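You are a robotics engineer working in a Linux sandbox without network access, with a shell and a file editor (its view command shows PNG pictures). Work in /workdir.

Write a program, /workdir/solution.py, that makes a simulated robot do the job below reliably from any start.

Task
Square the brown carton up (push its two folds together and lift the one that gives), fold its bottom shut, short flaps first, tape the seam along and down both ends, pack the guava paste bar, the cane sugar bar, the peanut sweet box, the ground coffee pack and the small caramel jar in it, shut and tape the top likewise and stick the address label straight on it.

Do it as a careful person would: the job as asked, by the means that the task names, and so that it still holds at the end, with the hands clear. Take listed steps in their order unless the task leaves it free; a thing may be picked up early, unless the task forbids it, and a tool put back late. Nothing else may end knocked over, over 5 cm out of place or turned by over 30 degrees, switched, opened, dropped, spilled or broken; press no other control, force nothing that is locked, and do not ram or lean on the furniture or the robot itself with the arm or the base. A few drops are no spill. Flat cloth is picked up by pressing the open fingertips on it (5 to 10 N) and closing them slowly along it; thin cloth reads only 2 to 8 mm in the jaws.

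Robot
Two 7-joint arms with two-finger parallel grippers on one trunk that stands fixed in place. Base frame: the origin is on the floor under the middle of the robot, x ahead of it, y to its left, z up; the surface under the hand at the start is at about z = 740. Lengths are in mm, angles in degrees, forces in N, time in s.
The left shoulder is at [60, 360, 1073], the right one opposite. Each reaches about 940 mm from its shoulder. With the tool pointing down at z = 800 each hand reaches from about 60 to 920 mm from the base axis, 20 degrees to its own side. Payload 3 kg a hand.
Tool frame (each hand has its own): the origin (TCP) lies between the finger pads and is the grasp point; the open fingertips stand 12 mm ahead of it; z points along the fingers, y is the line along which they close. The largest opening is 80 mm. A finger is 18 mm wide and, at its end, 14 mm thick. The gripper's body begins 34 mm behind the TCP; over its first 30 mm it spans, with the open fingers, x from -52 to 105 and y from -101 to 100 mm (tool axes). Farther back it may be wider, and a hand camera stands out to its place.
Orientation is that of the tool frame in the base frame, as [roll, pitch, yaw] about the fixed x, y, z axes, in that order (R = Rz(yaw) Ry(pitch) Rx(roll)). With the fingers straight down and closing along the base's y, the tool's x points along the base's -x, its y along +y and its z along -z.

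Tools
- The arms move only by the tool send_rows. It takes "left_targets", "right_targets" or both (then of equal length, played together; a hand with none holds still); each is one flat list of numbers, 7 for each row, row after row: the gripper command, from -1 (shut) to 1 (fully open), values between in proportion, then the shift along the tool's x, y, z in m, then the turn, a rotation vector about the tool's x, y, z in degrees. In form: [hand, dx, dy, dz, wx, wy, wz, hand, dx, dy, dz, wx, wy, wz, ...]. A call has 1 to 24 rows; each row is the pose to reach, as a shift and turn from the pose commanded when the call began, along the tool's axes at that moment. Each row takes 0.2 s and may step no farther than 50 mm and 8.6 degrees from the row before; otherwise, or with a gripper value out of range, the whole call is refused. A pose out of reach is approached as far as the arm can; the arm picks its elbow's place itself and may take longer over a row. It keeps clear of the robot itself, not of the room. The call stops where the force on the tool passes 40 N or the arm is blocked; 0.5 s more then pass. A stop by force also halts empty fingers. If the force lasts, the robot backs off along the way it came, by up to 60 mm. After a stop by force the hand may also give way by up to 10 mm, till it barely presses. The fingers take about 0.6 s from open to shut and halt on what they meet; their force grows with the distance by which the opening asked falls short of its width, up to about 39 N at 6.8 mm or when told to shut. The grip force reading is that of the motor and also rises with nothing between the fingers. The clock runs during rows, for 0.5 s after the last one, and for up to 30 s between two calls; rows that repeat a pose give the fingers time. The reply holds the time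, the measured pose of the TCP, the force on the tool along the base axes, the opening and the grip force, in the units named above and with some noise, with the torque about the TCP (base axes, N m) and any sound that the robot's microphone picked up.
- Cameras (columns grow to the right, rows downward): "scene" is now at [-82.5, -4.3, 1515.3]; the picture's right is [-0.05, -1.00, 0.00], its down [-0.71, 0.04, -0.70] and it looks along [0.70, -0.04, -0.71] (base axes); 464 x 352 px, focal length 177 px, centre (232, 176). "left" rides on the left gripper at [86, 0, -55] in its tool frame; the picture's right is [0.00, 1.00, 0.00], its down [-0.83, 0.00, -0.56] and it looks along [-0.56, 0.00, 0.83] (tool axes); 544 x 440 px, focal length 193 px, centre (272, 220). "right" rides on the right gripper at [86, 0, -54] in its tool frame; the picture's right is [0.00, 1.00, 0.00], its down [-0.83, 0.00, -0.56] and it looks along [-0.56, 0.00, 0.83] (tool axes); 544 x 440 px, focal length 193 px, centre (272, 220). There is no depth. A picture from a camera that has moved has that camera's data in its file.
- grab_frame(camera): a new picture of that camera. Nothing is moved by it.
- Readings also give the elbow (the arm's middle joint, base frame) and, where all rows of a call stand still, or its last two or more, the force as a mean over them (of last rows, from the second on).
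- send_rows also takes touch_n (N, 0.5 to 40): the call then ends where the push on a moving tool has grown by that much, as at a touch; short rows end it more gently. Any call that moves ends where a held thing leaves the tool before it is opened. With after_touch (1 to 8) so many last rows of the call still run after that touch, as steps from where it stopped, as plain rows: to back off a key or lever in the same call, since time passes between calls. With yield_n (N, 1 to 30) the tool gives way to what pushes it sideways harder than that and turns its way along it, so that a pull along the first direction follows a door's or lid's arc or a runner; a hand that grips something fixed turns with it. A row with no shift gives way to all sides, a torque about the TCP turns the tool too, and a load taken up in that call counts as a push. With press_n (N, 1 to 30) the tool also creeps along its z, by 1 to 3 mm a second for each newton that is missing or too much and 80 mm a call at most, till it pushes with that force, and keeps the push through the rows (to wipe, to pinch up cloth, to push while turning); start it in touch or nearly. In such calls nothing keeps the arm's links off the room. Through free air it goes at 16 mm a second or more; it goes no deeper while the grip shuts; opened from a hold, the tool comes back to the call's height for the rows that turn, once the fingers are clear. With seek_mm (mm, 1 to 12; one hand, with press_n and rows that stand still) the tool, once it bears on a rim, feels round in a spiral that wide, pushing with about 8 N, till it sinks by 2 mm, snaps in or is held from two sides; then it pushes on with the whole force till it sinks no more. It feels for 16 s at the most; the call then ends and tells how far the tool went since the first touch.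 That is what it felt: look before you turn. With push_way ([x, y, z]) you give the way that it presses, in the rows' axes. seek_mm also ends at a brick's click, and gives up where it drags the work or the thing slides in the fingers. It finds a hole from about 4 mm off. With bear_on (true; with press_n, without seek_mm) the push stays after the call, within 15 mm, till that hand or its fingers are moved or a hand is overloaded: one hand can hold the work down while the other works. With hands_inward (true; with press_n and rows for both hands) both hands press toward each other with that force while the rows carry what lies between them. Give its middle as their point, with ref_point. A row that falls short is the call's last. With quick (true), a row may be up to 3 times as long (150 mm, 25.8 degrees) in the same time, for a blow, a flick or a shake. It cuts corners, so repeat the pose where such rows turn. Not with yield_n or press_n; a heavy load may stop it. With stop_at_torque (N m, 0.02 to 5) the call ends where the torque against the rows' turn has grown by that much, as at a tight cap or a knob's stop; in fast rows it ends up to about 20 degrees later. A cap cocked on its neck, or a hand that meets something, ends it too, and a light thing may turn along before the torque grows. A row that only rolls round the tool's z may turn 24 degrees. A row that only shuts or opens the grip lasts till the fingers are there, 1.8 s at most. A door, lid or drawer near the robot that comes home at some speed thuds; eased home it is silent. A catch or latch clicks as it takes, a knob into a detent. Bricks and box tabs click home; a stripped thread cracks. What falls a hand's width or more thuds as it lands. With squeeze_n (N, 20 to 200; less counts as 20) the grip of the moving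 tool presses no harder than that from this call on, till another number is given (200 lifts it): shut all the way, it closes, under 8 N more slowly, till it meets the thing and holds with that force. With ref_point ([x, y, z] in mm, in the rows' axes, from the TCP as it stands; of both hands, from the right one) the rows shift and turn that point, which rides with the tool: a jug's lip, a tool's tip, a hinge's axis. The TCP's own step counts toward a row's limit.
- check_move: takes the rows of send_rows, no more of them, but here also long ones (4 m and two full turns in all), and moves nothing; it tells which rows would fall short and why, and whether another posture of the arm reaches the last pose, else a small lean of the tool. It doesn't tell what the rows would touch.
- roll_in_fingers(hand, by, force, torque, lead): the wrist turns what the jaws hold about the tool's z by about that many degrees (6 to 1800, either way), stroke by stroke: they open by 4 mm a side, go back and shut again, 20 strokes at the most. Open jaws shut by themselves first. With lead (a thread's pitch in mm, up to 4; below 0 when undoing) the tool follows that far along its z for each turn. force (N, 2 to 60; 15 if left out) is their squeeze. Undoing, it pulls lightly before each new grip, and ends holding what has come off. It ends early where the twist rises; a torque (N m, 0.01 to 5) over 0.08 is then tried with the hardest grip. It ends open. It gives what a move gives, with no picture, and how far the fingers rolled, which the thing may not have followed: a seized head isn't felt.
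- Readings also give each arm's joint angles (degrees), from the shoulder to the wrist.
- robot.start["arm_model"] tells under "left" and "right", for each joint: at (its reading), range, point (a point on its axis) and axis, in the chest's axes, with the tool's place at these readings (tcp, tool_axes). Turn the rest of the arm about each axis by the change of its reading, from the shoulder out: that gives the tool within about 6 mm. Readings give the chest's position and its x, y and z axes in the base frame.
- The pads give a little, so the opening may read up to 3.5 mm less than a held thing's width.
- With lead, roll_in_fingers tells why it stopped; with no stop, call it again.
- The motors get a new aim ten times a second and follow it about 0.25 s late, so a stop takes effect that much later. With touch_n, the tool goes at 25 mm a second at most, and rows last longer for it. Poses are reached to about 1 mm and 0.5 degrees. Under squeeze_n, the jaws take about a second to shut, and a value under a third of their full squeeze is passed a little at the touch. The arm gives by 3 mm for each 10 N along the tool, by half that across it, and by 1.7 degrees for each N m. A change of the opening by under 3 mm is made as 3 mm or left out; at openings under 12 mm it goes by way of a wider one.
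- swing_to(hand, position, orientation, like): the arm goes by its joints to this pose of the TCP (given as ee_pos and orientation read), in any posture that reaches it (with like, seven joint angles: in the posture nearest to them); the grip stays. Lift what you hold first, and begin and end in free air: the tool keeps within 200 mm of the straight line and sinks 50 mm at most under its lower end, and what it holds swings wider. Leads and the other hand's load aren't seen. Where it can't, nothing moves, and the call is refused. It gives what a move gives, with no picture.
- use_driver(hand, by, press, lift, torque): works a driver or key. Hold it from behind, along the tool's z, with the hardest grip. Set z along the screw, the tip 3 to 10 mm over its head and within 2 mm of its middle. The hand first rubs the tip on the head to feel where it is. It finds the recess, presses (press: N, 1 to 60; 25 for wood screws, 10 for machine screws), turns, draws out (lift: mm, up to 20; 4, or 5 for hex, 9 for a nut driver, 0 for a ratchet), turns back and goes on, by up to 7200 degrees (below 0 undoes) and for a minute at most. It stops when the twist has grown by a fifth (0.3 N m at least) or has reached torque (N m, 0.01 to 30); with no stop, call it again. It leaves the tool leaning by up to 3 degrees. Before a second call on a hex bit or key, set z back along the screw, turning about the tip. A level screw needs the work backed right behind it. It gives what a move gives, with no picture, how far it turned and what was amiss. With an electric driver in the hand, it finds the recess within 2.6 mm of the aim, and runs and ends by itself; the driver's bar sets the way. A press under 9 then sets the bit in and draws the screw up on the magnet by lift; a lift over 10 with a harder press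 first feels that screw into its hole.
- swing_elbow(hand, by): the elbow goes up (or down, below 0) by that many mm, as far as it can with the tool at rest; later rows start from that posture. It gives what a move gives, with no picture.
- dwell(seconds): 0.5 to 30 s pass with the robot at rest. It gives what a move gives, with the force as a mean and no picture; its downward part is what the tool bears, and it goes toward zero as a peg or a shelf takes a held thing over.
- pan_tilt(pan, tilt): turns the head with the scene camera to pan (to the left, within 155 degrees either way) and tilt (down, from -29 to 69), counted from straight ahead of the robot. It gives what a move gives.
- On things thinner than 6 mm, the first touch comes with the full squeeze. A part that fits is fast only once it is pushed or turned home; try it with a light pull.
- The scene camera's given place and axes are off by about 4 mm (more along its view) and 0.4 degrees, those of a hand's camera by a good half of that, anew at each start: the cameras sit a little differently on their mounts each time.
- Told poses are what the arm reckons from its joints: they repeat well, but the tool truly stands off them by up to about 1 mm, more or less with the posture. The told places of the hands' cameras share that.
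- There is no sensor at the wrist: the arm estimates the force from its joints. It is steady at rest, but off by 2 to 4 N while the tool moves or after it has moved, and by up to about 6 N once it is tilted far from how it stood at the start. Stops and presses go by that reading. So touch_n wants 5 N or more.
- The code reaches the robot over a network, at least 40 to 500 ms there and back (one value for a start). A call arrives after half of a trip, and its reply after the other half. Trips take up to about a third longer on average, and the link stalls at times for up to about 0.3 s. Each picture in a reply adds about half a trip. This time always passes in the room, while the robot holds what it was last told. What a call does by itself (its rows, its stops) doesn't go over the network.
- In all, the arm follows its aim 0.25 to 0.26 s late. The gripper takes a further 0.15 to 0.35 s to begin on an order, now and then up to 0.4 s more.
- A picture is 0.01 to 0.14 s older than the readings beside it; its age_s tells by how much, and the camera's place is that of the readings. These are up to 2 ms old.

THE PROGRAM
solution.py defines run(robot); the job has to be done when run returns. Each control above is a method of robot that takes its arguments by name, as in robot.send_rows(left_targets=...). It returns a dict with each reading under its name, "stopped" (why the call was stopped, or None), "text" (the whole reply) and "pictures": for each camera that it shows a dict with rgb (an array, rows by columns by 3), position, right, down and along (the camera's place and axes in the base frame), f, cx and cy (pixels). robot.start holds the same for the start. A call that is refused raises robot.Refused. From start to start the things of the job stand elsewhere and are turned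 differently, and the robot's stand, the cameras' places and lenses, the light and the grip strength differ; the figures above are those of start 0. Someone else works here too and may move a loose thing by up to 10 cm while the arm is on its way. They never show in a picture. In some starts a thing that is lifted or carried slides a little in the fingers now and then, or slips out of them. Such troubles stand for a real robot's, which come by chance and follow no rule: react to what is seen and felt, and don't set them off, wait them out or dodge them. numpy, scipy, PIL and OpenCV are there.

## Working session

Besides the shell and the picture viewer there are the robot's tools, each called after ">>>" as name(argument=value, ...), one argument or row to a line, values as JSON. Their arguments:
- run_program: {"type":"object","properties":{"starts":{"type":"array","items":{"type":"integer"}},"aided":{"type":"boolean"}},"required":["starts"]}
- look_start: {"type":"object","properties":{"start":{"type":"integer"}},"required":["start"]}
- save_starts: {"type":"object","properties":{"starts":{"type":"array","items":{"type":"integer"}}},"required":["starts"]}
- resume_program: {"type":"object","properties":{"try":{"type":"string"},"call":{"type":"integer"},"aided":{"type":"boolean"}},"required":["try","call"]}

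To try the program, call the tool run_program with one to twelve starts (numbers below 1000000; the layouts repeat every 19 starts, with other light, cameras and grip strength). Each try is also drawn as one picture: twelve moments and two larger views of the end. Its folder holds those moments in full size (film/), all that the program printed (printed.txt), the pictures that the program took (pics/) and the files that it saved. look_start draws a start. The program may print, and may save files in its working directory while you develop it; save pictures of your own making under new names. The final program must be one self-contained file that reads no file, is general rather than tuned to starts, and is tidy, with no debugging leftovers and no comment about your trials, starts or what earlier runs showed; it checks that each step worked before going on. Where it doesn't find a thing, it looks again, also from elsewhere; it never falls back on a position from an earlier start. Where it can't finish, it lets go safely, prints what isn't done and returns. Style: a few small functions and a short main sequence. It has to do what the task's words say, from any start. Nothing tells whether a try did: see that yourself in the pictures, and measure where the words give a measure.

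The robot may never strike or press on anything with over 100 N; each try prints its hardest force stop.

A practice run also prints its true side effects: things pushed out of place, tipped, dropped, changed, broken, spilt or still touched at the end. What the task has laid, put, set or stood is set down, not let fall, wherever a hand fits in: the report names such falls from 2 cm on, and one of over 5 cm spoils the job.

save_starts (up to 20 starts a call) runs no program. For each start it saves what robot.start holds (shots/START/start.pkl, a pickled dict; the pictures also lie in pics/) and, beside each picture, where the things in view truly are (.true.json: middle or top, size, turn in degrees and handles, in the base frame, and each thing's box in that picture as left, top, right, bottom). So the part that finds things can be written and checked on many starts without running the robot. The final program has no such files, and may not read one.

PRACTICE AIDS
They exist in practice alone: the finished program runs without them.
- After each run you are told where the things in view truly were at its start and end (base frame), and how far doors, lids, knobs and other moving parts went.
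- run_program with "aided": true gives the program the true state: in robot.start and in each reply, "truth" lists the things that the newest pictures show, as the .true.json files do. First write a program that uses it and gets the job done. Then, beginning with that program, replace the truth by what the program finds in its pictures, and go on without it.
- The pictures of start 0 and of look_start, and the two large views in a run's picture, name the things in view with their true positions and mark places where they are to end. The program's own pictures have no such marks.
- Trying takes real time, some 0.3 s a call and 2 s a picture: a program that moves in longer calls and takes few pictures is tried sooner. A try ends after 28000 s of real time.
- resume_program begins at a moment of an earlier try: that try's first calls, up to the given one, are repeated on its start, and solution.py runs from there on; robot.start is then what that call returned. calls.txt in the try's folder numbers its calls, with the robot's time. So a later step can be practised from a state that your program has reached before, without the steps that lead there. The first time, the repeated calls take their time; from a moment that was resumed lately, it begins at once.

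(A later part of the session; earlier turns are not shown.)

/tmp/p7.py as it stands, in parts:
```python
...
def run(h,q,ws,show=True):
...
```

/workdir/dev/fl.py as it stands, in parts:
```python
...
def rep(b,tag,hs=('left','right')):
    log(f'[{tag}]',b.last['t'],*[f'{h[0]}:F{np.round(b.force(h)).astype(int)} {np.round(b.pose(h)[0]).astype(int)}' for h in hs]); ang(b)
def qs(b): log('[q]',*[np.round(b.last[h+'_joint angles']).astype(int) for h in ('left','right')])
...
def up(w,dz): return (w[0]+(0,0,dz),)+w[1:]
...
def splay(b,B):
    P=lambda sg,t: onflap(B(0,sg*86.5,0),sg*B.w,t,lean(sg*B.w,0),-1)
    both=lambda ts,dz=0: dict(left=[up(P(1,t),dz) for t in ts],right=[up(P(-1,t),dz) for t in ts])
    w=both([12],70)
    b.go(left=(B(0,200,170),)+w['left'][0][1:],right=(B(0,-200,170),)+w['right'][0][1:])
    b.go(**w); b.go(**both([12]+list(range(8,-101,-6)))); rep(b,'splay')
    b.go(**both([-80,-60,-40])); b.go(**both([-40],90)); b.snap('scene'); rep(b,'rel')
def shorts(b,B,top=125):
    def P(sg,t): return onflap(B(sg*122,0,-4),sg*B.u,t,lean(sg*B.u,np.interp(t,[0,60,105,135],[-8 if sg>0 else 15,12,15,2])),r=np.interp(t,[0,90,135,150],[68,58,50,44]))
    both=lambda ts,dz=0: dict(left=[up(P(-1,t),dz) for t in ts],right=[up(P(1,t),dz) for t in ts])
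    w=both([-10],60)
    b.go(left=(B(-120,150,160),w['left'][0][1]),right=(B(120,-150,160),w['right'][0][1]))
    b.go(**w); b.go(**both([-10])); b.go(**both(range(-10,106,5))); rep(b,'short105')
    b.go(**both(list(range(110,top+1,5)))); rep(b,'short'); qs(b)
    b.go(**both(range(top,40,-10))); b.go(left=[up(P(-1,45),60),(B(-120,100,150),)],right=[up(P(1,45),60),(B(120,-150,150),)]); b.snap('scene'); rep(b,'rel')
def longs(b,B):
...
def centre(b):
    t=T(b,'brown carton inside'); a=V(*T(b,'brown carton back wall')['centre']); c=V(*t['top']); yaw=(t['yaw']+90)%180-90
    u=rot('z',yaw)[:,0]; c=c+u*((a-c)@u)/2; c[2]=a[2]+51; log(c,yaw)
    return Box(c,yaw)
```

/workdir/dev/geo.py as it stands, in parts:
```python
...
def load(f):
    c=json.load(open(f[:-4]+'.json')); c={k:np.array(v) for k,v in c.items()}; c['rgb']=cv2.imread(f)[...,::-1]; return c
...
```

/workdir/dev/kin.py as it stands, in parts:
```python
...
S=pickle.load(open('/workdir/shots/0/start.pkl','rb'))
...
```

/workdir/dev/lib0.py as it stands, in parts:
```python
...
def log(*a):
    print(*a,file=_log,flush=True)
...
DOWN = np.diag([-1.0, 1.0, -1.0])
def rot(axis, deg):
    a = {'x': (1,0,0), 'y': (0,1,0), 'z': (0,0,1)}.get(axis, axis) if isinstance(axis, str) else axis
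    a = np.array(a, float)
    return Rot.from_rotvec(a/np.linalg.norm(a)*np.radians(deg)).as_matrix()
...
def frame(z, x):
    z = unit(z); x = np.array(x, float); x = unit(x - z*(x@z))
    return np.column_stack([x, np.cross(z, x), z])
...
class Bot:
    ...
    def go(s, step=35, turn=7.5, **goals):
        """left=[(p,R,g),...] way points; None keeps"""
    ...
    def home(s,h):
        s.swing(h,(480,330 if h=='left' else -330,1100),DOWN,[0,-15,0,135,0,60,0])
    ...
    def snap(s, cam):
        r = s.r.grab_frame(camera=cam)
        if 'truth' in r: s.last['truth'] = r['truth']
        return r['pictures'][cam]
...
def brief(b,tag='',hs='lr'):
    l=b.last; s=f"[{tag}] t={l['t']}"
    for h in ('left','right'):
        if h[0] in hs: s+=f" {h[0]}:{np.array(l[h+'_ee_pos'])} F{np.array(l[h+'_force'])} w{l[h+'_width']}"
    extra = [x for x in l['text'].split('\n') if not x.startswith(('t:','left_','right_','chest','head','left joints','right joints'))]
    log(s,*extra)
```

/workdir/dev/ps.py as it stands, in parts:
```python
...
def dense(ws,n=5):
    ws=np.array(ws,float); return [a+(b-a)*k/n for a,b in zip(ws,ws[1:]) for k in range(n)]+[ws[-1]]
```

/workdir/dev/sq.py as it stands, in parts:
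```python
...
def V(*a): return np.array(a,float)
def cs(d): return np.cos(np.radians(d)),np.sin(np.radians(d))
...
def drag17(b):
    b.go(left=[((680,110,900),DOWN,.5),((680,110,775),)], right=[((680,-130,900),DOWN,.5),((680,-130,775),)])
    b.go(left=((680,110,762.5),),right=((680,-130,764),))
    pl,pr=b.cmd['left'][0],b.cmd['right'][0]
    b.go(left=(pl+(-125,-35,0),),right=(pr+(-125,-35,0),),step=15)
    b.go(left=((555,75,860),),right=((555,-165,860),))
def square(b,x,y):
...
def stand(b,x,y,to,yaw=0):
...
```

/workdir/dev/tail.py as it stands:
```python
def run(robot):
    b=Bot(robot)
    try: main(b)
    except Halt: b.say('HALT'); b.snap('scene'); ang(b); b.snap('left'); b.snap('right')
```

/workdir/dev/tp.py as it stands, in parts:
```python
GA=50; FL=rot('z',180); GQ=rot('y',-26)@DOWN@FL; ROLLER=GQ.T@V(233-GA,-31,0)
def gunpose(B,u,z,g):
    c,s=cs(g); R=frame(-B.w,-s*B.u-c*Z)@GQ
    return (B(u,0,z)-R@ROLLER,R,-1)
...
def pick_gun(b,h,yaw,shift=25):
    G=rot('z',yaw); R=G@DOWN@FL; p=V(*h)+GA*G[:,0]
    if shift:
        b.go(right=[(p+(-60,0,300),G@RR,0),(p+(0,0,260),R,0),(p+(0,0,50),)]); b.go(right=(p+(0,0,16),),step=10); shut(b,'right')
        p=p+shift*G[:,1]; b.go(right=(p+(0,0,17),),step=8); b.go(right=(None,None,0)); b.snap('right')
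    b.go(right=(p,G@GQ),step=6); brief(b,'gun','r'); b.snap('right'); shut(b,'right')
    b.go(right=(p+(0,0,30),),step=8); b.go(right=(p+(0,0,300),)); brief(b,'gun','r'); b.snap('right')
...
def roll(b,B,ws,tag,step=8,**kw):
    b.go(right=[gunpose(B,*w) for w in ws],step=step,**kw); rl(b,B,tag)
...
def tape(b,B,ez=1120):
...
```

```bash
cd /workdir/dev; cat /tmp/p8.py; cat /tmp/p7.py; cat kin.py; cat geo.py; cat sh.sh last.sh mont.py; cat ../tab.py
```

```text
import sys; sys.path.insert(0,'/workdir/dev'); sys.path.insert(0,'/tmp')
from p7 import *
exec(open('fp.py').read())
B=Box((626,-34,927),-44)
for h in ('left','right'):
    print(h); run(h,[0,-15,0,135,0,60,0],[(V(480,330 if h=='left' else -330,1100),DOWN),up(tip_poses(B,(595,-30),0,35)[h],170)]+[tip_poses(B,(595,-30),k,0)[h] for k in (0,.35,.6,1)])
import sys; sys.path.insert(0,'/workdir/dev'); sys.path.insert(0,'/tmp')
from p5 import *
b=Bot.__new__(Bot)
def run(h,q,ws,show=True):
    m=ARM[h]; lo,hi=np.degrees(m.rng.T); mg=99; jump=0; err=0
    q=m.ik(ws[0][0],ws[0][1],q)[0]
    if show: print(np.round(ws[0][0]),q.round())
    for a,c in zip(ws,ws[1:]):
        for w in b.line((*a[:2],0),(*c[:2],0),20):
            q2,e,an,P=m.ik(w[0],w[1],q,30); jump=max(jump,np.abs(q2-q).max()); q=q2; mg=min(mg,np.minimum(q-lo,hi-q).min()); err=max(err,e)
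        if show: print(np.round(c[0]),q.round(),'elbow',P[3].round(),'wrist',P[5].round(),int(mg),int(jump),int(err))
    return int(mg),int(jump),int(err),q
if __name__=='__main__':
  for z,q in ((927,[0,43,68,132,-144,83,60]),(841,[5,61,63,128,-156,93,58])):
    B=Box((624,-34,z),-44)
    run('right',q,[gunpose(B,-133,-52,-76),gunpose(B,-133,-52,-40),gunpose(B,-150,-52,-55),gunpose(B,-150,50,-70),(B(-120,0,90),rot('z',-44)@GQ),((660,-312,z+70),GQ),((680,-312,769),GQ)])
import numpy as np, pickle
from scipy.spatial.transform import Rotation as Rot
from lib0 import *
S=pickle.load(open('/workdir/shots/0/start.pkl','rb'))
def rv(a,t):
    K=np.array([[0,-a[2],a[1]],[a[2],0,-a[0]],[-a[1],a[0],0]]); return np.eye(3)+np.sin(t)*K+(1-np.cos(t))*K@K
class Arm:
    def __init__(s,h):
        m=S['arm_model'][h]; c=np.array(S['chest position'])
        s.q0=np.radians(m['at']); s.P=np.array(m['point'])+c; s.A=np.array([unit(a) for a in m['axis']])
        s.tcp=np.array(m['tcp'])+c; s.R0=np.array(m['tool_axes']).T; s.rng=np.radians(m['range'])
        s.home=np.radians([0,10,0,110,0,60,0])
    def fk(s,q):
        R=np.eye(3);t=np.zeros(3);P=[];A=[]
        for i in range(7):
            p=R@s.P[i]+t;a=R@s.A[i];P.append(p);A.append(a)
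            Q=rv(a,q[i]-s.q0[i]);R=Q@R;t=Q@(t-p)+p
        return R@s.tcp+t,R@s.R0,np.array(P),np.array(A)
    def ik(s,p,R,q=None,it=150):
        q=(s.home if q is None else np.radians(q)).copy()
        for k in range(it):
            x,Q,P,A=s.fk(q)
            e=np.r_[(p-x)/300,Rot.from_matrix(R@Q.T).as_rotvec()]
            if np.linalg.norm(e)<1e-3:break
            J=np.vstack([np.cross(A,x-P).T/300,A.T])
            n=np.linalg.norm(e)
            if n>.3:e=e*.3/n
            free=np.ones(7)
            for _ in range(3):
                Jf=J*free
                d=Jf.T@np.linalg.solve(Jf@Jf.T+1e-3*np.eye(6),e)
                bad=((q+d<s.rng[:,0])|(q+d>s.rng[:,1]))&(free>0)
                if not bad.any():break
                free[bad]=0
            q=np.clip(q+d,s.rng[:,0],s.rng[:,1])
        x,Q,P,A=s.fk(q)
        return np.degrees(q),np.linalg.norm(p-x),np.degrees(Rot.from_matrix(R@Q.T).magnitude()),P
ARM={h:Arm(h) for h in('left','right')}
def chk(h,p,R,q=None,tag=''):
    q,e,a,P=ARM[h].ik(np.array(p,float),R,q)
    print(tag,h,np.round(p),'q',np.round(q).astype(int),'err %.0f %.0f'%(e,a),'elbow',np.round(P[3]),'wrist',np.round(P[4]));return q
if __name__=='__main__':
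    print(ARM['right'].fk(np.radians([32, 43, -26, 92, 4, 52, 99]))[0])
    for y in(200,100,0,-100,-200):
        for x in (550,650,750):
            chk('right',(x,y,800),DOWN)
    for y in(150,0,-150):
        chk('right',(600,y,1000),rot('y',-90)@DOWN)
import numpy as np,json,cv2
def load(f):
    c=json.load(open(f[:-4]+'.json')); c={k:np.array(v) for k,v in c.items()}; c['rgb']=cv2.imread(f)[...,::-1]; return c
def ray(c,u,v): return c['along']+c['right']*(u-c['cx'])/c['f']+c['down']*(v-c['cy'])/c['f']
def onz(c,u,v,z): d=ray(c,u,v); return c['position']+d*(z-c['position'][2])/d[2]
def proj(c,P):
    d=np.asarray(P,float)-c['position']; z=d@c['along']; return np.stack([c['cx']+c['f']*(d@c['right'])/z,c['cy']+c['f']*(d@c['down'])/z],-1)
def ortho(c,z,x0,x1,y0,y1,s=2,grid=50):
    xs=np.arange(x1,x0,-1/s);ys=np.arange(y1,y0,-1/s)
    X,Y=np.meshgrid(xs,ys,indexing='ij');P=np.stack([X,Y,X*0+z],-1);uv=proj(c,P).astype(np.float32)-.5
    im=cv2.remap(np.ascontiguousarray(c['rgb'][...,::-1]),uv[...,0],uv[...,1],cv2.INTER_CUBIC)
    if grid:
        for x in range(int(np.ceil(x0/grid)*grid),int(x1),grid):
            r=min(int((x1-x)*s),im.shape[0]-1);im[r,::4]=(0,255,0);cv2.putText(im,str(x),(0,r),0,.4,(0,255,255))
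        for y in range(int(np.ceil(y0/grid)*grid),int(y1),grid):
            r=min(int((y1-y)*s),im.shape[1]-1);im[::4,r]=(0,255,0);cv2.putText(im,str(y),(r,10),0,.4,(0,255,255))
    return im
def plane(c,o,ax,ay,x0,x1,y0,y1,s=2,grid=20):
    xs=np.arange(x0,x1,1/s);ys=np.arange(y0,y1,1/s)
    X,Y=np.meshgrid(xs,ys);P=np.array(o)+X[...,None]*np.array(ax)+Y[...,None]*np.array(ay);uv=proj(c,P).astype(np.float32)-.5
    im=cv2.remap(np.ascontiguousarray(c['rgb'][...,::-1]),uv[...,0],uv[...,1],cv2.INTER_CUBIC)
    if grid:
        for y in range(int(np.ceil(y0/grid)*grid),int(y1),grid):
            r=int((y-y0)*s);im[r,::4]=(0,255,0);cv2.putText(im,str(y),(0,r),0,.35,(0,0,255))
        for x in range(int(np.ceil(x0/grid)*grid),int(x1),grid):
            r=int((x-x0)*s);im[::4,r]=(0,255,0);cv2.putText(im,str(x),(r,10),0,.35,(0,0,255))
    return im
#!/bin/bash
cd /workdir/dev; ./show.sh 900 | tail -n +${1:-1} | sed 's/body \[[^]]*\] yaw [^ ]* tilt [^ ]* //g; s/stops so far: [0-9]*, the hardest at [0-9]* N//; s/ tilt  */ /g; s/inside/in/g; s/(the readings are from after the stop)//; s/out of reach, approached as far as the arm can/OOR/;s/  */ /g' | cut -c1-${2:-260}
#!/bin/bash
ls -d /workdir/runs/*/ | sort -V | tail -${1:-1} | head -1
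import sys,cv2,numpy as np
# mont.py out scale cols [r] files...
out,scale,cols=sys.argv[1],float(sys.argv[2]),int(sys.argv[3]); fs=sys.argv[4:]
flip=fs[0]=='r'
if flip: fs=fs[1:]
ims=[cv2.imread(f) for f in fs]
H=max(i.shape[0] for i in ims);W=max(i.shape[1] for i in ims)
o=[]
for f,i in zip(fs,ims):
    if flip and 'scene' not in f: i=i[::-1,::-1]
    c=np.zeros((H,W,3),np.uint8);c[:i.shape[0],:i.shape[1]]=i
    c=cv2.resize(c,None,fx=scale,fy=scale,interpolation=cv2.INTER_CUBIC if scale>1 else cv2.INTER_AREA)
    cv2.putText(c,f.split('/')[-1][:-4],(3,14),0,0.5,(0,255,0),1)
    o.append(c)
while len(o)%cols:o.append(o[0]*0)
cv2.imwrite(out,np.vstack([np.hstack(o[i:i+cols]) for i in range(0,len(o),cols)]))
import json,glob,pickle
allt={}
for s in range(19):
    T={}
    for c in ('scene','right','left'):
        for t in json.load(open(f'shots/{s}/pics/000_{c}.true.json'))['things']:
            T[t['name']]=t
    allt[s]=T
names=sorted({n for T in allt.values() for n in T})
for n in names:
    print(n)
    for s in range(19):
        t=allt[s].get(n)
        if t and (('flap' not in n) or s<3): print('  ',s,{k:v for k,v in t.items() if k not in('name','box','moves','shut_open')})
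```

View /workdir/start0/pics/000_scene.png

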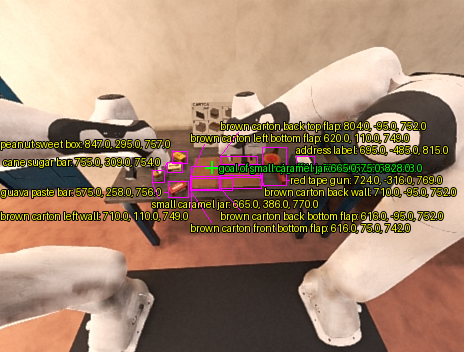

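```bash
cd /workdir/dev; cat ps.py; cat /tmp/p5.py | head -30; python3 -c "
from kin import *
print(S['arm_model']['left']); print(S['arm_model']['right'])
"
```

```text
from kin import *
for f in ('sq.py','fl.py','tp.py'): exec(open(f).read())
def sp1(w,u,v):
    u=u-w*(w@u); v=v-w*(w@v); return np.arctan2(w@np.cross(u,v),u@v)
def sp2(w1,w2,u,v):
    c=w1@w2; a=(c*(w2@u)-w1@v)/(c*c-1); b=(c*(w1@v)-w2@u)/(c*c-1); n=np.cross(w1,w2)
    g=(u@u-a*a-b*b-2*a*b*c)/(n@n)
    if g<0: return []
    return [(sp1(w1,z,v),sp1(w2,u,z)) for z in (a*w1+b*w2+s*np.sqrt(g)*n for s in (1,-1))]
def allik(h,p,R,step=4,margin=3):
    m=ARM[h]; A,P=m.A,m.P; lo,hi=np.degrees(m.rng.T); out=[]; Sh,W=P[1],P[5]
    Rg=R@m.R0.T; tg=p-Rg@m.tcp
    for q7 in np.arange(lo[6]+margin,hi[6]-margin,step):
        Q7=rv(A[6],-(np.radians(q7)-m.q0[6])); G=Rg@Q7; t=Rg@(P[6]-Q7@P[6])+tg
        d=np.linalg.norm(G@W+t-Sh); w=A[3]; u=W-P[3]; v=Sh-P[3]; dd=d*d-(w@(u-v))**2; u=u-w*(w@u); v=v-w*(w@v)
        c=(u@u+v@v-dd)/2/np.linalg.norm(u)/np.linalg.norm(v)
        if abs(c)>1: continue
        for d4 in (sp1(w,u,v)+s*np.arccos(c) for s in (1,-1)):
            q4=(np.degrees(d4+m.q0[3])+180)%360-180
            if not 28<q4<hi[3]-margin: continue
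            R4=rv(w,d4); a=R4.T@(Sh-P[3])+P[3]-W; b=G.T@(Sh-t)-W; b*=np.linalg.norm(a)/np.linalg.norm(b)
            for d5,d6 in sp2(A[4],A[5],b,a):
                M=G@(R4@rv(A[4],d5)@rv(A[5],d6)).T
                for d1,d2 in sp2(A[0],A[1],A[2],M@A[2]):
                    N=(rv(A[0],d1)@rv(A[1],d2)).T@M; d3=sp1(A[2],A[1],N@A[1])
                    q=np.degrees(np.array([d1,d2,d3,d4,d5,d6,0])+m.q0); q[:6]=(q[:6]+180)%360-180; q[6]=q7
                    if (q>lo+margin).all() and (q<hi-margin).all() and abs(q[0])<100: out.append(q)
    return np.array(out)
def dp(h,path,jump=22):
    "path of best least margin"
    lo,hi=np.degrees(ARM[h].rng.T); prev=None; hist=[]
    for i,(p,R) in enumerate(path):
        Q=allik(h,p,R)
        if not len(Q): return 'none at %d'%i
        m=np.minimum(Q-lo,hi-Q).min(1)
        if prev is None: sc=m; bp=None; cost=0*m
        else:
            D=np.abs(Q[:,None]-prev[None]).max(2); S_=np.where(D<jump,np.minimum(sc[None],m[:,None]),-99)
            bp=(S_-.01*(cost[None]+D**2/10)).argmax(1); k=np.arange(len(Q)); sc=S_[k,bp]; cost=cost[bp]+D[k,bp]**2/10
            if sc.max()<0: return 'break at %d'%i
        prev=Q; hist.append((Q,bp))
    j=(sc-.01*cost).argmax(); best=sc[j]; o=[]
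    for Q,bp in hist[::-1]:
        o.append(Q[j]); j=bp[j] if bp is not None else 0
    return best,np.array(o[::-1])
def dense(ws,n=5):
    ws=np.array(ws,float); return [a+(b-a)*k/n for a,b in zip(ws,ws[1:]) for k in range(n)]+[ws[-1]]
import sys; sys.path.insert(0,'/workdir/dev'); sys.path.insert(0,'/tmp')
from p4 import *
def swing(q,p,R,dz):
    q=np.array(q,float); z0=m.fk(np.radians(q))[2][3,2]; n0=None
    for k in range(400):
        x,Q,P,A=m.fk(np.radians(q)); J=np.vstack([np.cross(A,x-P).T/300,A.T]); n=np.linalg.svd(J)[2][-1]
        if n0 is None:
            if swiv(q+n)<swiv(q): n=-n
        elif n@n0<0: n=-n
        n0=n; q2=m.ik(p,R,q+n*1.5,10)[0]
        if np.minimum(q2-lo,hi-q2).min()<5: break
        q=q2
        if m.fk(np.radians(q))[2][3,2]<dz: break
    return q
def sim(B,ws,sw,q=(-5,55,1,71,89,70,-60),n=8,show=False):
    out=[]; jump=0
    q=m.ik(*gunpose(B,*ws[0])[:2],q)[0]
    for i,w in enumerate(dense(ws,n)):
        p,R,_=gunpose(B,*w); q2,e,a,P=m.ik(p,R,q,30); jump=max(jump,np.abs(q2-q).max()); q=q2
        if i%n==0 and i//n in sw: q=swing(q,p,R,sw[i//n])
        out.append(np.r_[q,e,P[3]])
        if show and i%n==0: print(w,q.round(),swiv(q).round(),m.fk(np.radians(q))[2][3].round())
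    o=np.array(out); return np.minimum(o[:,:7]-lo,hi-o[:,:7]).min().round(),jump.round(),o[:,7].max().round()
ws=[(135,-50,62),(135,0,56),(131,9,35),(110,14,10),(30,14,0),(-40,14,-10),(-110,14,-25),(-135,0,-62),(-135,-50,-72)]
if __name__=='__main__':
  for z in (927,841):
    for x,y,yaw in ((624,-34,-44),(624,-34,-50),(630,-34,-55),(624,20,-50)):
        B=Box((x,y,z),yaw)
        for sw in ({0:1050},{0:1100,2:1100},{0:1100,2:1050},{0:1100,3:1100},{3:1100},{3:1150},{4:1150}):
            print(z,y,yaw,sw,sim(B,ws,sw))
{'at': [4.58, -27.75, 4.41, 152.28, 2.49, 55.28, 7.03], 'range': [[-164.0, 164.0], [-99.0, 99.0], [-164.0, 164.0], [6.0, 174.0], [-164.0, 164.0], [-33.0, 179.0], [-209.0, 119.0]], 'point': [[60.0, 360.0, 0.0], [60.0, 360.0, 0.0], [-86.7, 371.8, 279.7], [-14.6, 359.6, 318.0], [345.1, 311.4, 167.9], [345.1, 311.4, 167.9], [432.7, 300.5, 61.1]], 'axis': [[0.0, 0.0, -1.0], [0.0799, 0.9968, 0.0], [0.4641, -0.0372, -0.885], [0.1474, 0.9884, 0.0358], [-0.8171, 0.1013, 0.5675], [0.123, 0.9924, 0.0], [-0.0024, 0.0003, 1.0]], 'slides': [False, False, False, False, False, False, False], 'tcp': [433.0, 300.5, -38.9], 'tool_axes': [[-1.0, 0.0006, -0.0024], [0.0006, 1.0, -0.0003], [0.0024, -0.0003, -1.0]]}
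{'at': [25.29, 5.26, 5.11, 123.61, -0.61, 51.16, 30.76], 'range': [[-164.0, 164.0], [-99.0, 99.0], [-164.0, 164.0], [6.0, 174.0], [-164.0, 164.0], [-33.0, 179.0], [-209.0, 119.0]], 'point': [[60.0, -360.0, 0.0], [60.0, -360.0, 0.0], [86.2, -347.6, 314.7], [157.0, -306.0, 307.1], [459.0, -127.4, 130.6], [459.0, -127.4, 130.6], [534.6, -82.4, 23.6]], 'axis': [[0.0, 0.0, 1.0], [-0.4272, 0.9042, 0.0], [0.0828, 0.0391, 0.9958], [-0.5057, 0.8627, 0.0082], [0.6693, 0.3983, -0.6272], [-0.5115, 0.8593, -0.0001], [0.0001, -0.0001, -1.0]], 'slides': [False, False, False, False, False, False, False], 'tcp': [534.6, -82.4, -76.4], 'tool_axes': [[-1.0, -0.0001, -0.0001], [-0.0001, 1.0, -0.0001], [0.0001, -0.0001, -1.0]]}
```

```bash
cd /workdir/dev; cat > /tmp/f1.py <<'E'
import sys; sys.path.insert(0,'/workdir/dev'); sys.path.insert(0,'/tmp')
from p7 import *
def fpose(sg,cam,c,yaw,roll,lam,gap=0):
    Q=rot('z',yaw)@rot('x',roll); n=sg*X; co,s=cs(lam)
    R=frame(-(co*n+s*Z),cam*(co*Z-s*n))
    return V(*c)+Q@(n*(123.6+9*abs(s)+gap)-12*R[:,2]),Q@R,1
def plan(sg,cam,d,l0=40,l1=-30,ye=-90,ym=-90):
    ws=[(626,-34,875,-44,0,l0),(626,-34,930,-50,0,l0),(640,-10,950,ym,0,25),(640,-10,950,ym,d*45,12),(640,-10,950,ym,d*90,0),(640,-10,950,ym,d*135,-10),(640,-10,930,ym,d*180,-22),(630,-30,850,ye,d*180,l1),(630,-30,796,ye,d*180,l1)]
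    return [fpose(sg,cam,w[:3],*w[3:]) for w in dense(ws,3)]
if __name__=='__main__':
  for h,sg in (('left',-1),('right',1)):
    for cam in (1,-1):
        for d in (1,-1):
          for ye in (-90,-45):
            P=plan(sg,cam,d,ye=ye)
            r=run(h,[0,-15,0,135,0,60,0],[(V(480,330 if h=='left' else -330,1100),DOWN),up(P[0],170)]+P,False)
            print(h,cam,d,ye,r[:3],r[3].round())
E
python3 /tmp/f1.py
```

```text
left 1 1 -90 (7, 11, 0) [  -1.   41.   14.  110.   77.   52. -144.]
left 1 1 -45 (3, 11, 0) [   9.   29.   18.  133.  160.   39. -182.]
left 1 -1 -90 (0, 199, 334) [ 141.  -83. -115.   93.  164.  -23.   94.]
left 1 -1 -45 (0, 199, 334) [ 132.  -71. -120.  129.  164.   27.  118.]
left -1 1 -90 (0, 38, 244) [  33.   96. -120.   35.  164.  114. -208.]
left -1 1 -45 (0, 25, 195) [ 164.   96.  -54.  157.  164.   35. -208.]
left -1 -1 -90 (20, 25, 0) [ 40.  46. -32. 110.  99.  76.  35.]
left -1 -1 -45 (5, 25, 0) [ 59.  30. -28. 135. 159.  47.  22.]
right 1 1 -90 (10, 24, 6) [-61.  87.  66. 116. -30.  31. -84.]
right 1 1 -45 (6, 24, 13) [  -6.   87.   41.   31.    7.  101. -123.]
right 1 -1 -90 (0, 228, 607) [ 133.  -73. -114.  111.  143.   -8.  118.]
right 1 -1 -45 (0, 228, 607) [ 147.  -73. -117.  105.  119.   -8.  118.]
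right -1 1 -90 (0, 29, 45) [ -66.   98.   68.  123.  -88.   26. -209.]
right -1 1 -45 (0, 29, 140) [ -49.   98.   82.  111.  -80.   53. -209.]
right -1 -1 -90 (15, 29, 6) [-29.  48.  38. 113.  55.  42.  42.]
right -1 -1 -45 (12, 29, 13) [ -6.  87.  42.  32.   6. 101.  57.]
```

```bash
cd /workdir/dev; cat > /tmp/f2.py <<'E'
from f1 import *
def plan(sg,cam,d,l0,l1,ye=-47,ym=-90,x=625,y=-30,xm=630):
    ws=[(626,-34,875,-44,0,l0),(626,-34,930,-50,0,l0),(xm,-10,950,ym,0,min(l0,25)),(xm,-10,950,ym,d*45,12),(xm,-10,950,ym,d*90,0),(xm,-10,950,ym,d*135,-10),(xm,-10,900,ym,d*180,l1),(x,y,830,ye,d*180,l1),(x,y,800,ye,d*180,l1)]
    return [fpose(sg,cam,w[:3],*w[3:]) for w in dense(ws,2)]
import itertools
if __name__=='__main__':
  for h,sg in (('left',-1),('right',1)):
    for cam,d in ((1,1),(-1,-1)):
      for l0 in (10,45,55):
        for l1 in (-8,-25,-45):
            P=plan(sg,cam,d,l0,l1)
            r=run(h,[0,-15,0,135,0,60,0],[(V(480,330 if h=='left' else -330,1100),DOWN),up(P[0],170)]+P,False)
            print(h,cam,d,l0,l1,r[:3],r[3].round())
E
python3 /tmp/f2.py; cd /workdir; python3 - <<'E'
import json,numpy as np
for s in range(19):
    T={}
    for c in ('scene','right','left'):
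        for t in json.load(open(f'shots/{s}/pics/000_{c}.true.json'))['things']: T[t['name']]=t
    o=[]
    for n in ('guava paste bar','cane sugar bar','peanut sweet box','ground coffee pack','small caramel jar'):
        if n in T:
            c=T[n]['centre']; d=np.hypot(c[0]-60,c[1]-360); az=np.degrees(np.arctan2(c[1]-360,c[0]-60)); o.append('%s(%d,%d d%d r%d)'%(n[:2],c[0],c[1],d,(T[n]['yaw']-az+90)%180-90))
    print(s,*o)
E
```

```text
left 1 1 10 -8 (2, 11, 0) [  14.   34.    9.  139.  154.   74. -182.]
left 1 1 10 -25 (2, 11, 0) [  24.   27.    3.  136.  156.   49. -174.]
left 1 1 10 -45 (2, 11, 0) [  37.   26.   -5.  128.  147.   21. -158.]
left 1 1 45 -8 (12, 5, 0) [  -4.   38.   24.  138.  150.   69. -189.]
left 1 1 45 -25 (8, 5, 0) [   7.   29.   19.  136.  156.   46. -182.]
left 1 1 45 -45 (12, 5, 0) [  22.   27.    9.  126.  151.   18. -167.]
left 1 1 55 -8 (0, 27, 0) [-129.  -37.  158.  141.  164.   81. -166.]
left 1 1 55 -25 (0, 27, 0) [ -90.  -48.  126.  140.  164.   63. -138.]
left 1 1 55 -45 (0, 27, 0) [ -77.  -60.  115.  136.  141.   52. -108.]
left -1 -1 10 -8 (0, 171, 161) [ 129.  -77. -121.  132.  139.   40.  -48.]
left -1 -1 10 -25 (0, 171, 161) [ 136.  -76. -122.  140.  -12.  -33.  110.]
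left -1 -1 10 -45 (0, 171, 161) [ 154.  -52. -125.  141.   17.  -33.  118.]
left -1 -1 45 -8 (4, 16, 0) [ 33.  34.  -8. 140. 159.  78.   6.]
left -1 -1 45 -25 (6, 16, 0) [ 45.  28. -16. 137. 157.  53.  14.]
left -1 -1 45 -45 (20, 16, 0) [ 56.  28. -23. 129. 143.  26.  34.]
left -1 -1 55 -8 (9, 5, 0) [ 10.  35.  12. 139. 153.  73.  -3.]
left -1 -1 55 -25 (7, 5, 0) [ 21.  27.   6. 136. 156.  49.   4.]
left -1 -1 55 -45 (16, 5, 0) [ 34.  26.  -1. 127. 148.  20.  20.]
right 1 1 10 -8 (0, 37, 29) [ -10.   95.   50.   28.   14.  109. -119.]
right 1 1 10 -25 (0, 37, 28) [  -9.   90.   49.   31.    3.  103. -120.]
right 1 1 10 -45 (0, 37, 28) [ -23.   92.   76.   55.  -40.   89. -107.]
right 1 1 45 -8 (1, 25, 30) [ -13.   95.   56.   33.    8.  107. -118.]
right 1 1 45 -25 (2, 29, 19) [  -8.   90.   50.   30.    2.  103. -120.]
right 1 1 45 -45 (24, 17, 0) [   4.   66.    9.   56.   28.   86. -132.]
right 1 1 55 -8 (1, 30, 30) [  -2.   88.   15.   30.   48.  113. -126.]
right 1 1 55 -25 (0, 39, 21) [  -9.   90.   49.   31.    3.  103. -120.]
right 1 1 55 -45 (33, 8, 0) [   3.   66.   11.   56.   26.   86. -131.]
right -1 -1 10 -8 (0, 31, 34) [-13.  94.  53.  35.  11. 106.  61.]
right -1 -1 10 -25 (4, 31, 34) [ -9.  90.  49.  31.   3. 103.  60.]
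right -1 -1 10 -45 (6, 31, 34) [-8. 70. 33. 57.  6. 83. 56.]
right -1 -1 45 -8 (4, 30, 29) [-11.  94.  49.  31.  15. 108.  61.]
right -1 -1 45 -25 (4, 25, 22) [ -9.  90.  49.  31.   3. 103.  60.]
right -1 -1 45 -45 (23, 25, 0) [ 9. 66.  1. 56. 35. 88. 45.]
right -1 -1 55 -8 (5, 29, 30) [-13.  94.  51.  34.  13. 107.  61.]
right -1 -1 55 -25 (3, 31, 17) [ -9.  90.  49.  31.   3. 103.  60.]
right -1 -1 55 -45 (33, 12, 0) [ 7. 66.  4. 56. 33. 87. 46.]
0 gu(575,258 d525 r-42) ca(755,309 d696 r-78) pe(847,295 d789 r56) gr(794,488 d745 r65) sm(665,386 d605 r-86)
1 gu(700,299 d642 r18) ca(581,307 d523 r35) pe(703,540 d667 r82) gr(857,242 d805 r-77) sm(581,513 d543 r73)
2 gu(610,180 d578 r-69) ca(729,157 d699 r-84) pe(841,340 d781 r13) gr(698,369 d638 r-10) sm(868,136 d838 r25)
3 gu(640,247 d590 r81) ca(889,184 d847 r-65) pe(727,263 d674 r-62) gr(784,404 d725 r-88) sm(615,386 d555 r-29)
4 gu(705,369 d645 r9) ca(699,594 d680 r76) pe(860,403 d801 r-37) gr(831,554 d795 r-42) sm(570,477 d523 r-2)
5 gu(644,219 d600 r-80) ca(749,217 d703 r0) pe(934,243 d881 r-59) gr(765,371 d705 r-84) sm(865,455 d810 r-45)
6 gu(622,216 d580 r-32) ca(860,263 d805 r52) pe(738,280 d682 r67) gr(865,412 d806 r-67) sm(680,434 d624 r43)
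7 gu(609,428 d553 r-32) ca(720,357 d660 r-84) pe(840,366 d780 r76) gr(904,495 d854 r-62) sm(737,530 d698 r-45)
8 gu(616,301 d559 r87) ca(697,403 d638 r-79) pe(918,271 d862 r-81) gr(830,305 d771 r-75) sm(715,301 d657 r23)
9 gu(670,318 d611 r-81) ca(769,333 d709 r-34) pe(866,470 d813 r-89) gr(739,458 d686 r59) sm(567,366 d507 r0)
10 gu(806,346 d746 r26) ca(671,233 d624 r-87) pe(859,243 d807 r57) gr(708,439 d652 r-15) sm(587,319 d528 r82)
11 gu(605,365 d545 r51) ca(720,366 d660 r9) pe(710,478 d660 r-5) gr(904,438 d847 r78) sm(844,301 d786 r34)
12 gu(606,307 d548 r-73) ca(773,333 d713 r-75) pe(928,256 d874 r-67) gr(875,444 d819 r-29) sm(601,459 d549 r53)
13 gu(599,365 d539 r71) ca(688,309 d630 r-64) pe(890,330 d830 r-6) gr(736,512 d692 r-14) sm(615,477 d567 r-57)
14 gu(571,178 d542 r-79) ca(662,209 d620 r-51) pe(845,184 d804 r-55) gr(815,351 d755 r-48) sm(576,306 d518 r-67)
15 gu(625,439 d570 r-50) ca(886,426 d828 r1) pe(636,630 d636 r53) gr(807,594 d782 r4) sm(554,548 d528 r67)
16 gu(630,424 d573 r39) ca(720,303 d662 r6) pe(870,240 d818 r-65) gr(594,288 d538 r-44) sm(847,346 d787 r-38)
17 gu(888,256 d834 r-37) ca(648,271 d594 r-3) pe(821,438 d764 r58) gr(712,410 d653 r-18) sm(658,490 d611 r0)
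18 gu(610,280 d555 r-79) ca(705,280 d649 r-80) pe(867,281 d810 r-48) gr(736,390 d676 r-34) sm(571,403 d512 r62)
```

```bash
cd /workdir/dev
cat > fp.py <<'E'
def fpose(sg,c,yaw,roll,lam,gap):
    Q=rot('z',yaw)@rot('x',roll); n=sg*X; co,s=cs(lam)
    R=frame(-(co*n+s*Z),co*Z-s*n)
    return V(*c)+Q@(n*(123.6+9*abs(s)+gap)-12*R[:,2]),Q@R,1
def flip(b,B,to,yaw):
    P=lambda w,gap: {h:fpose(sg,w[:3],*w[3:],gap) for h,sg in (('left',-1),('right',1))}
    def path(ws,gap,**kw): b.go(**{h:[P(w,gap)[h] for w in ws] for h in ('left','right')},**kw)
    x,y=B.c[:2]; w0=(x,y,B.c[2]-62,B.yaw,0,47); w=P(w0,30)
    b.go(**{h:[up(w[h],190),w[h]] for h in w}); qs(b); path([w0],6,step=15); path([w0]*3,-4.5,step=2.5); rep(b,'squeeze')
    m=(630,-10)
    for ws in ([(x,y,925,B.yaw-4,0,47),(*m,950,-90,0,25)],[(*m,950,-90,45,12),(*m,950,-90,90,0)],[(*m,950,-90,135,-10),(*m,920,-90,180,-30),(*m,900,-85,180,-43)],[(*to,840,yaw,180,-43)]):
        cur=[np.array(w0)]+[np.array(k) for k in ws]; w0=ws[-1]
        path([a+(c-a)*k/8 for a,c in zip(cur,cur[1:]) for k in range(1,9)],-4.5,step=20,turn=6); b.snap('scene'); rep(b,'flip'); qs(b)
    w1=(*to,740+4+62,yaw,180,-43)
    path([w1],-4.5,step=6); rep(b,'down'); path([w1],30,step=6); w=P(w1,50); b.go(**{h:[w[h],up(w[h],200)] for h in w}); b.snap('scene'); rep(b,'upright')
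def put_gun(b,B,u1,p,yaw):
    roll(b,B,[(u1-15,-52,-55)],'off',6)
    b.go(left=[(B(20,90,100),),((560,350,1150),DOWN)])
    G=rot('z',yaw); R=G@rot('y',-25)@DOWN@FL
    b.go(right=[gunpose(B,u1-20,50,-70),(B(-120,0,100),rot('z',B.yaw)@GQ),((*p[:2],B.c[2]+70),R),((*p[:2],800),R)]); qs(b)
    b.go(right=((*p[:2],768),),step=6); brief(b,'down','r'); b.go(right=(None,None,0)); b.go(right=((*p[:2],1000),)); b.snap('right'); b.home('right')
E
cat > e11.py <<'E'
def main(b):
    g=T(b,'red tape gun'); log(g)
    drag17(b)
    square(b,586,-45)
    c=T(b,'brown carton back wall')['centre']
    stand(b,c[0],c[1],(625,-20),-46)
    b.home('right'); b.home('left'); b.snap('scene')
    splay(b,centre(b)); shorts(b,centre(b)); longs(b,centre(b)); B=centre(b)
    h=V(*g['handles'][0]); yaw=(g['yaw']+90)%180-90
    pick_gun(b,h,yaw); log(h,yaw)
    u1=tape(b,B)
    for k in (-60,-52,-46,-40,-34): roll(b,B,[(u1+5,-52,k)],'cut%d'%k,6)
    put_gun(b,B,u1,h+rot('z',yaw)@V(GA,25,0),yaw); b.home('left'); b.snap('scene')
    flip(b,centre(b),(625,-30),-46)
E
./mk.sh lib0.py sq.py fl.py tp.py fp.py e11.py tail.py; cat show.sh; grep -n pick_gun e*.py
```

```text
built
#!/bin/bash
D=$(/workdir/dev/last.sh); sed 's/[a-z][a-z]f=-\?0\(\.[0-9]\)\? //g; s/bw=[0-9.]* //; s/rw=[0-9.]* //; s/; the commanded pose.*//; s/ the force on the tool changed by as much as was asked/ touch/' $D/log.txt | awk '/^\[/{if(l)print l; l=$0; next} /^       [a-z]/{sub(/^ +/," | "); l=l $0; next} {if(l)print l; l=$0} END{print l}' | cut -c1-${1:-230}
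e10.py:12:            if first: pick_gun(b,h,t['yaw'],25); p=p+25*G[:,1]
e11.py:10:    pick_gun(b,h,yaw); log(h,yaw)
```

>>> run_program(
  starts=[36],
  aided=true,
)

```text
start 36: the program ran to its end; ended at 142 s after 62 calls; force stops 0; side effects: sweets carton left bottom is still touched; sweets carton back bottom is still touched; sweets carton right bottom is still touched; picture: runs/067_start36/film.png
truly, at the start (base frame, mm): brown carton middle [710.0, 75.0, 742.0], turned -90.0 degrees; guava paste bar middle [888.0, 256.0, 756.0], turned 135.0 degrees; brown carton inside top [665.0, 75.0, 828.0], turned -90.0 degrees; cane sugar bar middle [648.0, 271.0, 754.0], turned -12.0 degrees; peanut sweet box middle [821.0, 438.0, 757.0], turned -116.0 degrees; ground coffee pack middle [712.0, 410.0, 759.0], turned -14.0 degrees; small caramel jar middle [658.0, 490.0, 770.0], turned -168.0 degrees; address label middle [695.0, -485.0, 815.0], turned -90.0 degrees; brown carton back bottom flap middle [616.0, -95.0, 752.0], turned to 0.0 degrees (shut 90.0, open 0.0); brown carton back wall middle [710.0, -95.0, 752.0], turned to 178.0 degrees (shut 90.0, open 0.0); red tape gun middle [724.0, -316.0, 769.0], turned 2.0 degrees; brown carton front bottom flap middle [616.0, 75.0, 742.0], turned to 0.0 degrees (shut 90.0, open 0.0); brown carton back top flap middle [804.0, -95.0, 752.0], turned to 0.0 degrees (shut 90.0, open 0.0); brown carton left bottom flap middle [620.0, 110.0, 749.0], turned to 0.0 degrees (shut 90.0, open 0.0)
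truly, at the end (base frame, mm): brown carton middle [691.0, 24.0, 876.0], turned 136.0 degrees; guava paste bar middle [888.0, 256.0, 756.0], turned 135.0 degrees; brown carton inside top [630.0, -38.0, 922.0], turned 136.0 degrees; address label middle [695.0, -485.0, 815.0], turned -90.0 degrees; brown carton back bottom flap middle [558.0, -102.0, 972.0], turned to -13.8 degrees (shut 90.0, open 0.0); brown carton right bottom flap middle [571.0, 19.0, 923.0], turned to 92.4 degrees (shut 90.0, open 0.0); brown carton front bottom flap middle [714.0, 48.0, 956.0], turned to -48.0 degrees (shut 90.0, open 0.0); brown carton left bottom flap middle [685.0, -89.0, 923.0], turned to 91.8 degrees (shut 90.0, open 0.0); brown carton back wall middle [564.0, -95.0, 879.0], turned to 92.3 degrees (shut 90.0, open 0.0); brown carton right wall middle [541.0, 50.0, 878.0], turned to 87.7 degrees (shut 90.0, open 0.0); brown carton front top flap middle [689.0, 22.0, 783.0], turned to 0.7 degrees (shut 90.0, open 0.0); brown carton right top flap middle [540.0, 49.0, 788.0], turned to -0.0 degrees (shut 90.0, open 0.0); brown carton back top flap middle [564.0, -96.0, 785.0], turned to 0.8 degrees (shut 90.0, open 0.0); brown carton left top flap middle [713.0, -122.0, 788.0], turned to 0.0 degrees (shut 90.0, open 0.0); red tape gun middle [724.0, -316.0, 769.0], turned 2.0 degrees; leaflet middle [1069.0, 0.0, 873.0], turned -90.0 degrees
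truly, parts that move: brown carton back bottom flap turns from 90 (shut) to 0 (open) degrees: 0 at the start, -96.1 to 2.2 on the way, -13.8 at the end; brown carton back wall turns from 90 (shut) to 0 (open) degrees: 178 at the start, 48.2 to 178 on the way, 92.3 at the end; brown carton front bottom flap turns from 90 (shut) to 0 (open) degrees: 0 at the start, -96.9 to 0.2 on the way, -48 at the end; brown carton back top flap turns from 90 (shut) to 0 (open) degrees: 0 at the start, 0 to 0.9 on the way, 0.8 at the end; brown carton left bottom flap turns from 90 (shut) to 0 (open) degrees: 0 at the start, 0 to 120.7 on the way, 91.8 at the end; brown carton left wall turns from 90 (shut) to 0 (open) degrees: 2 at the start, 2 to 131.8 on the way, 87.7 at the end; brown carton left top flap turns from 90 (shut) to 0 (open) degrees: 0 at the start, 0 to 0 on the way, 0 at the end; brown carton front top flap turns from 90 (shut) to 0 (open) degrees: 0 at the start, 0 to 1.8 on the way, 0.7 at the end
```

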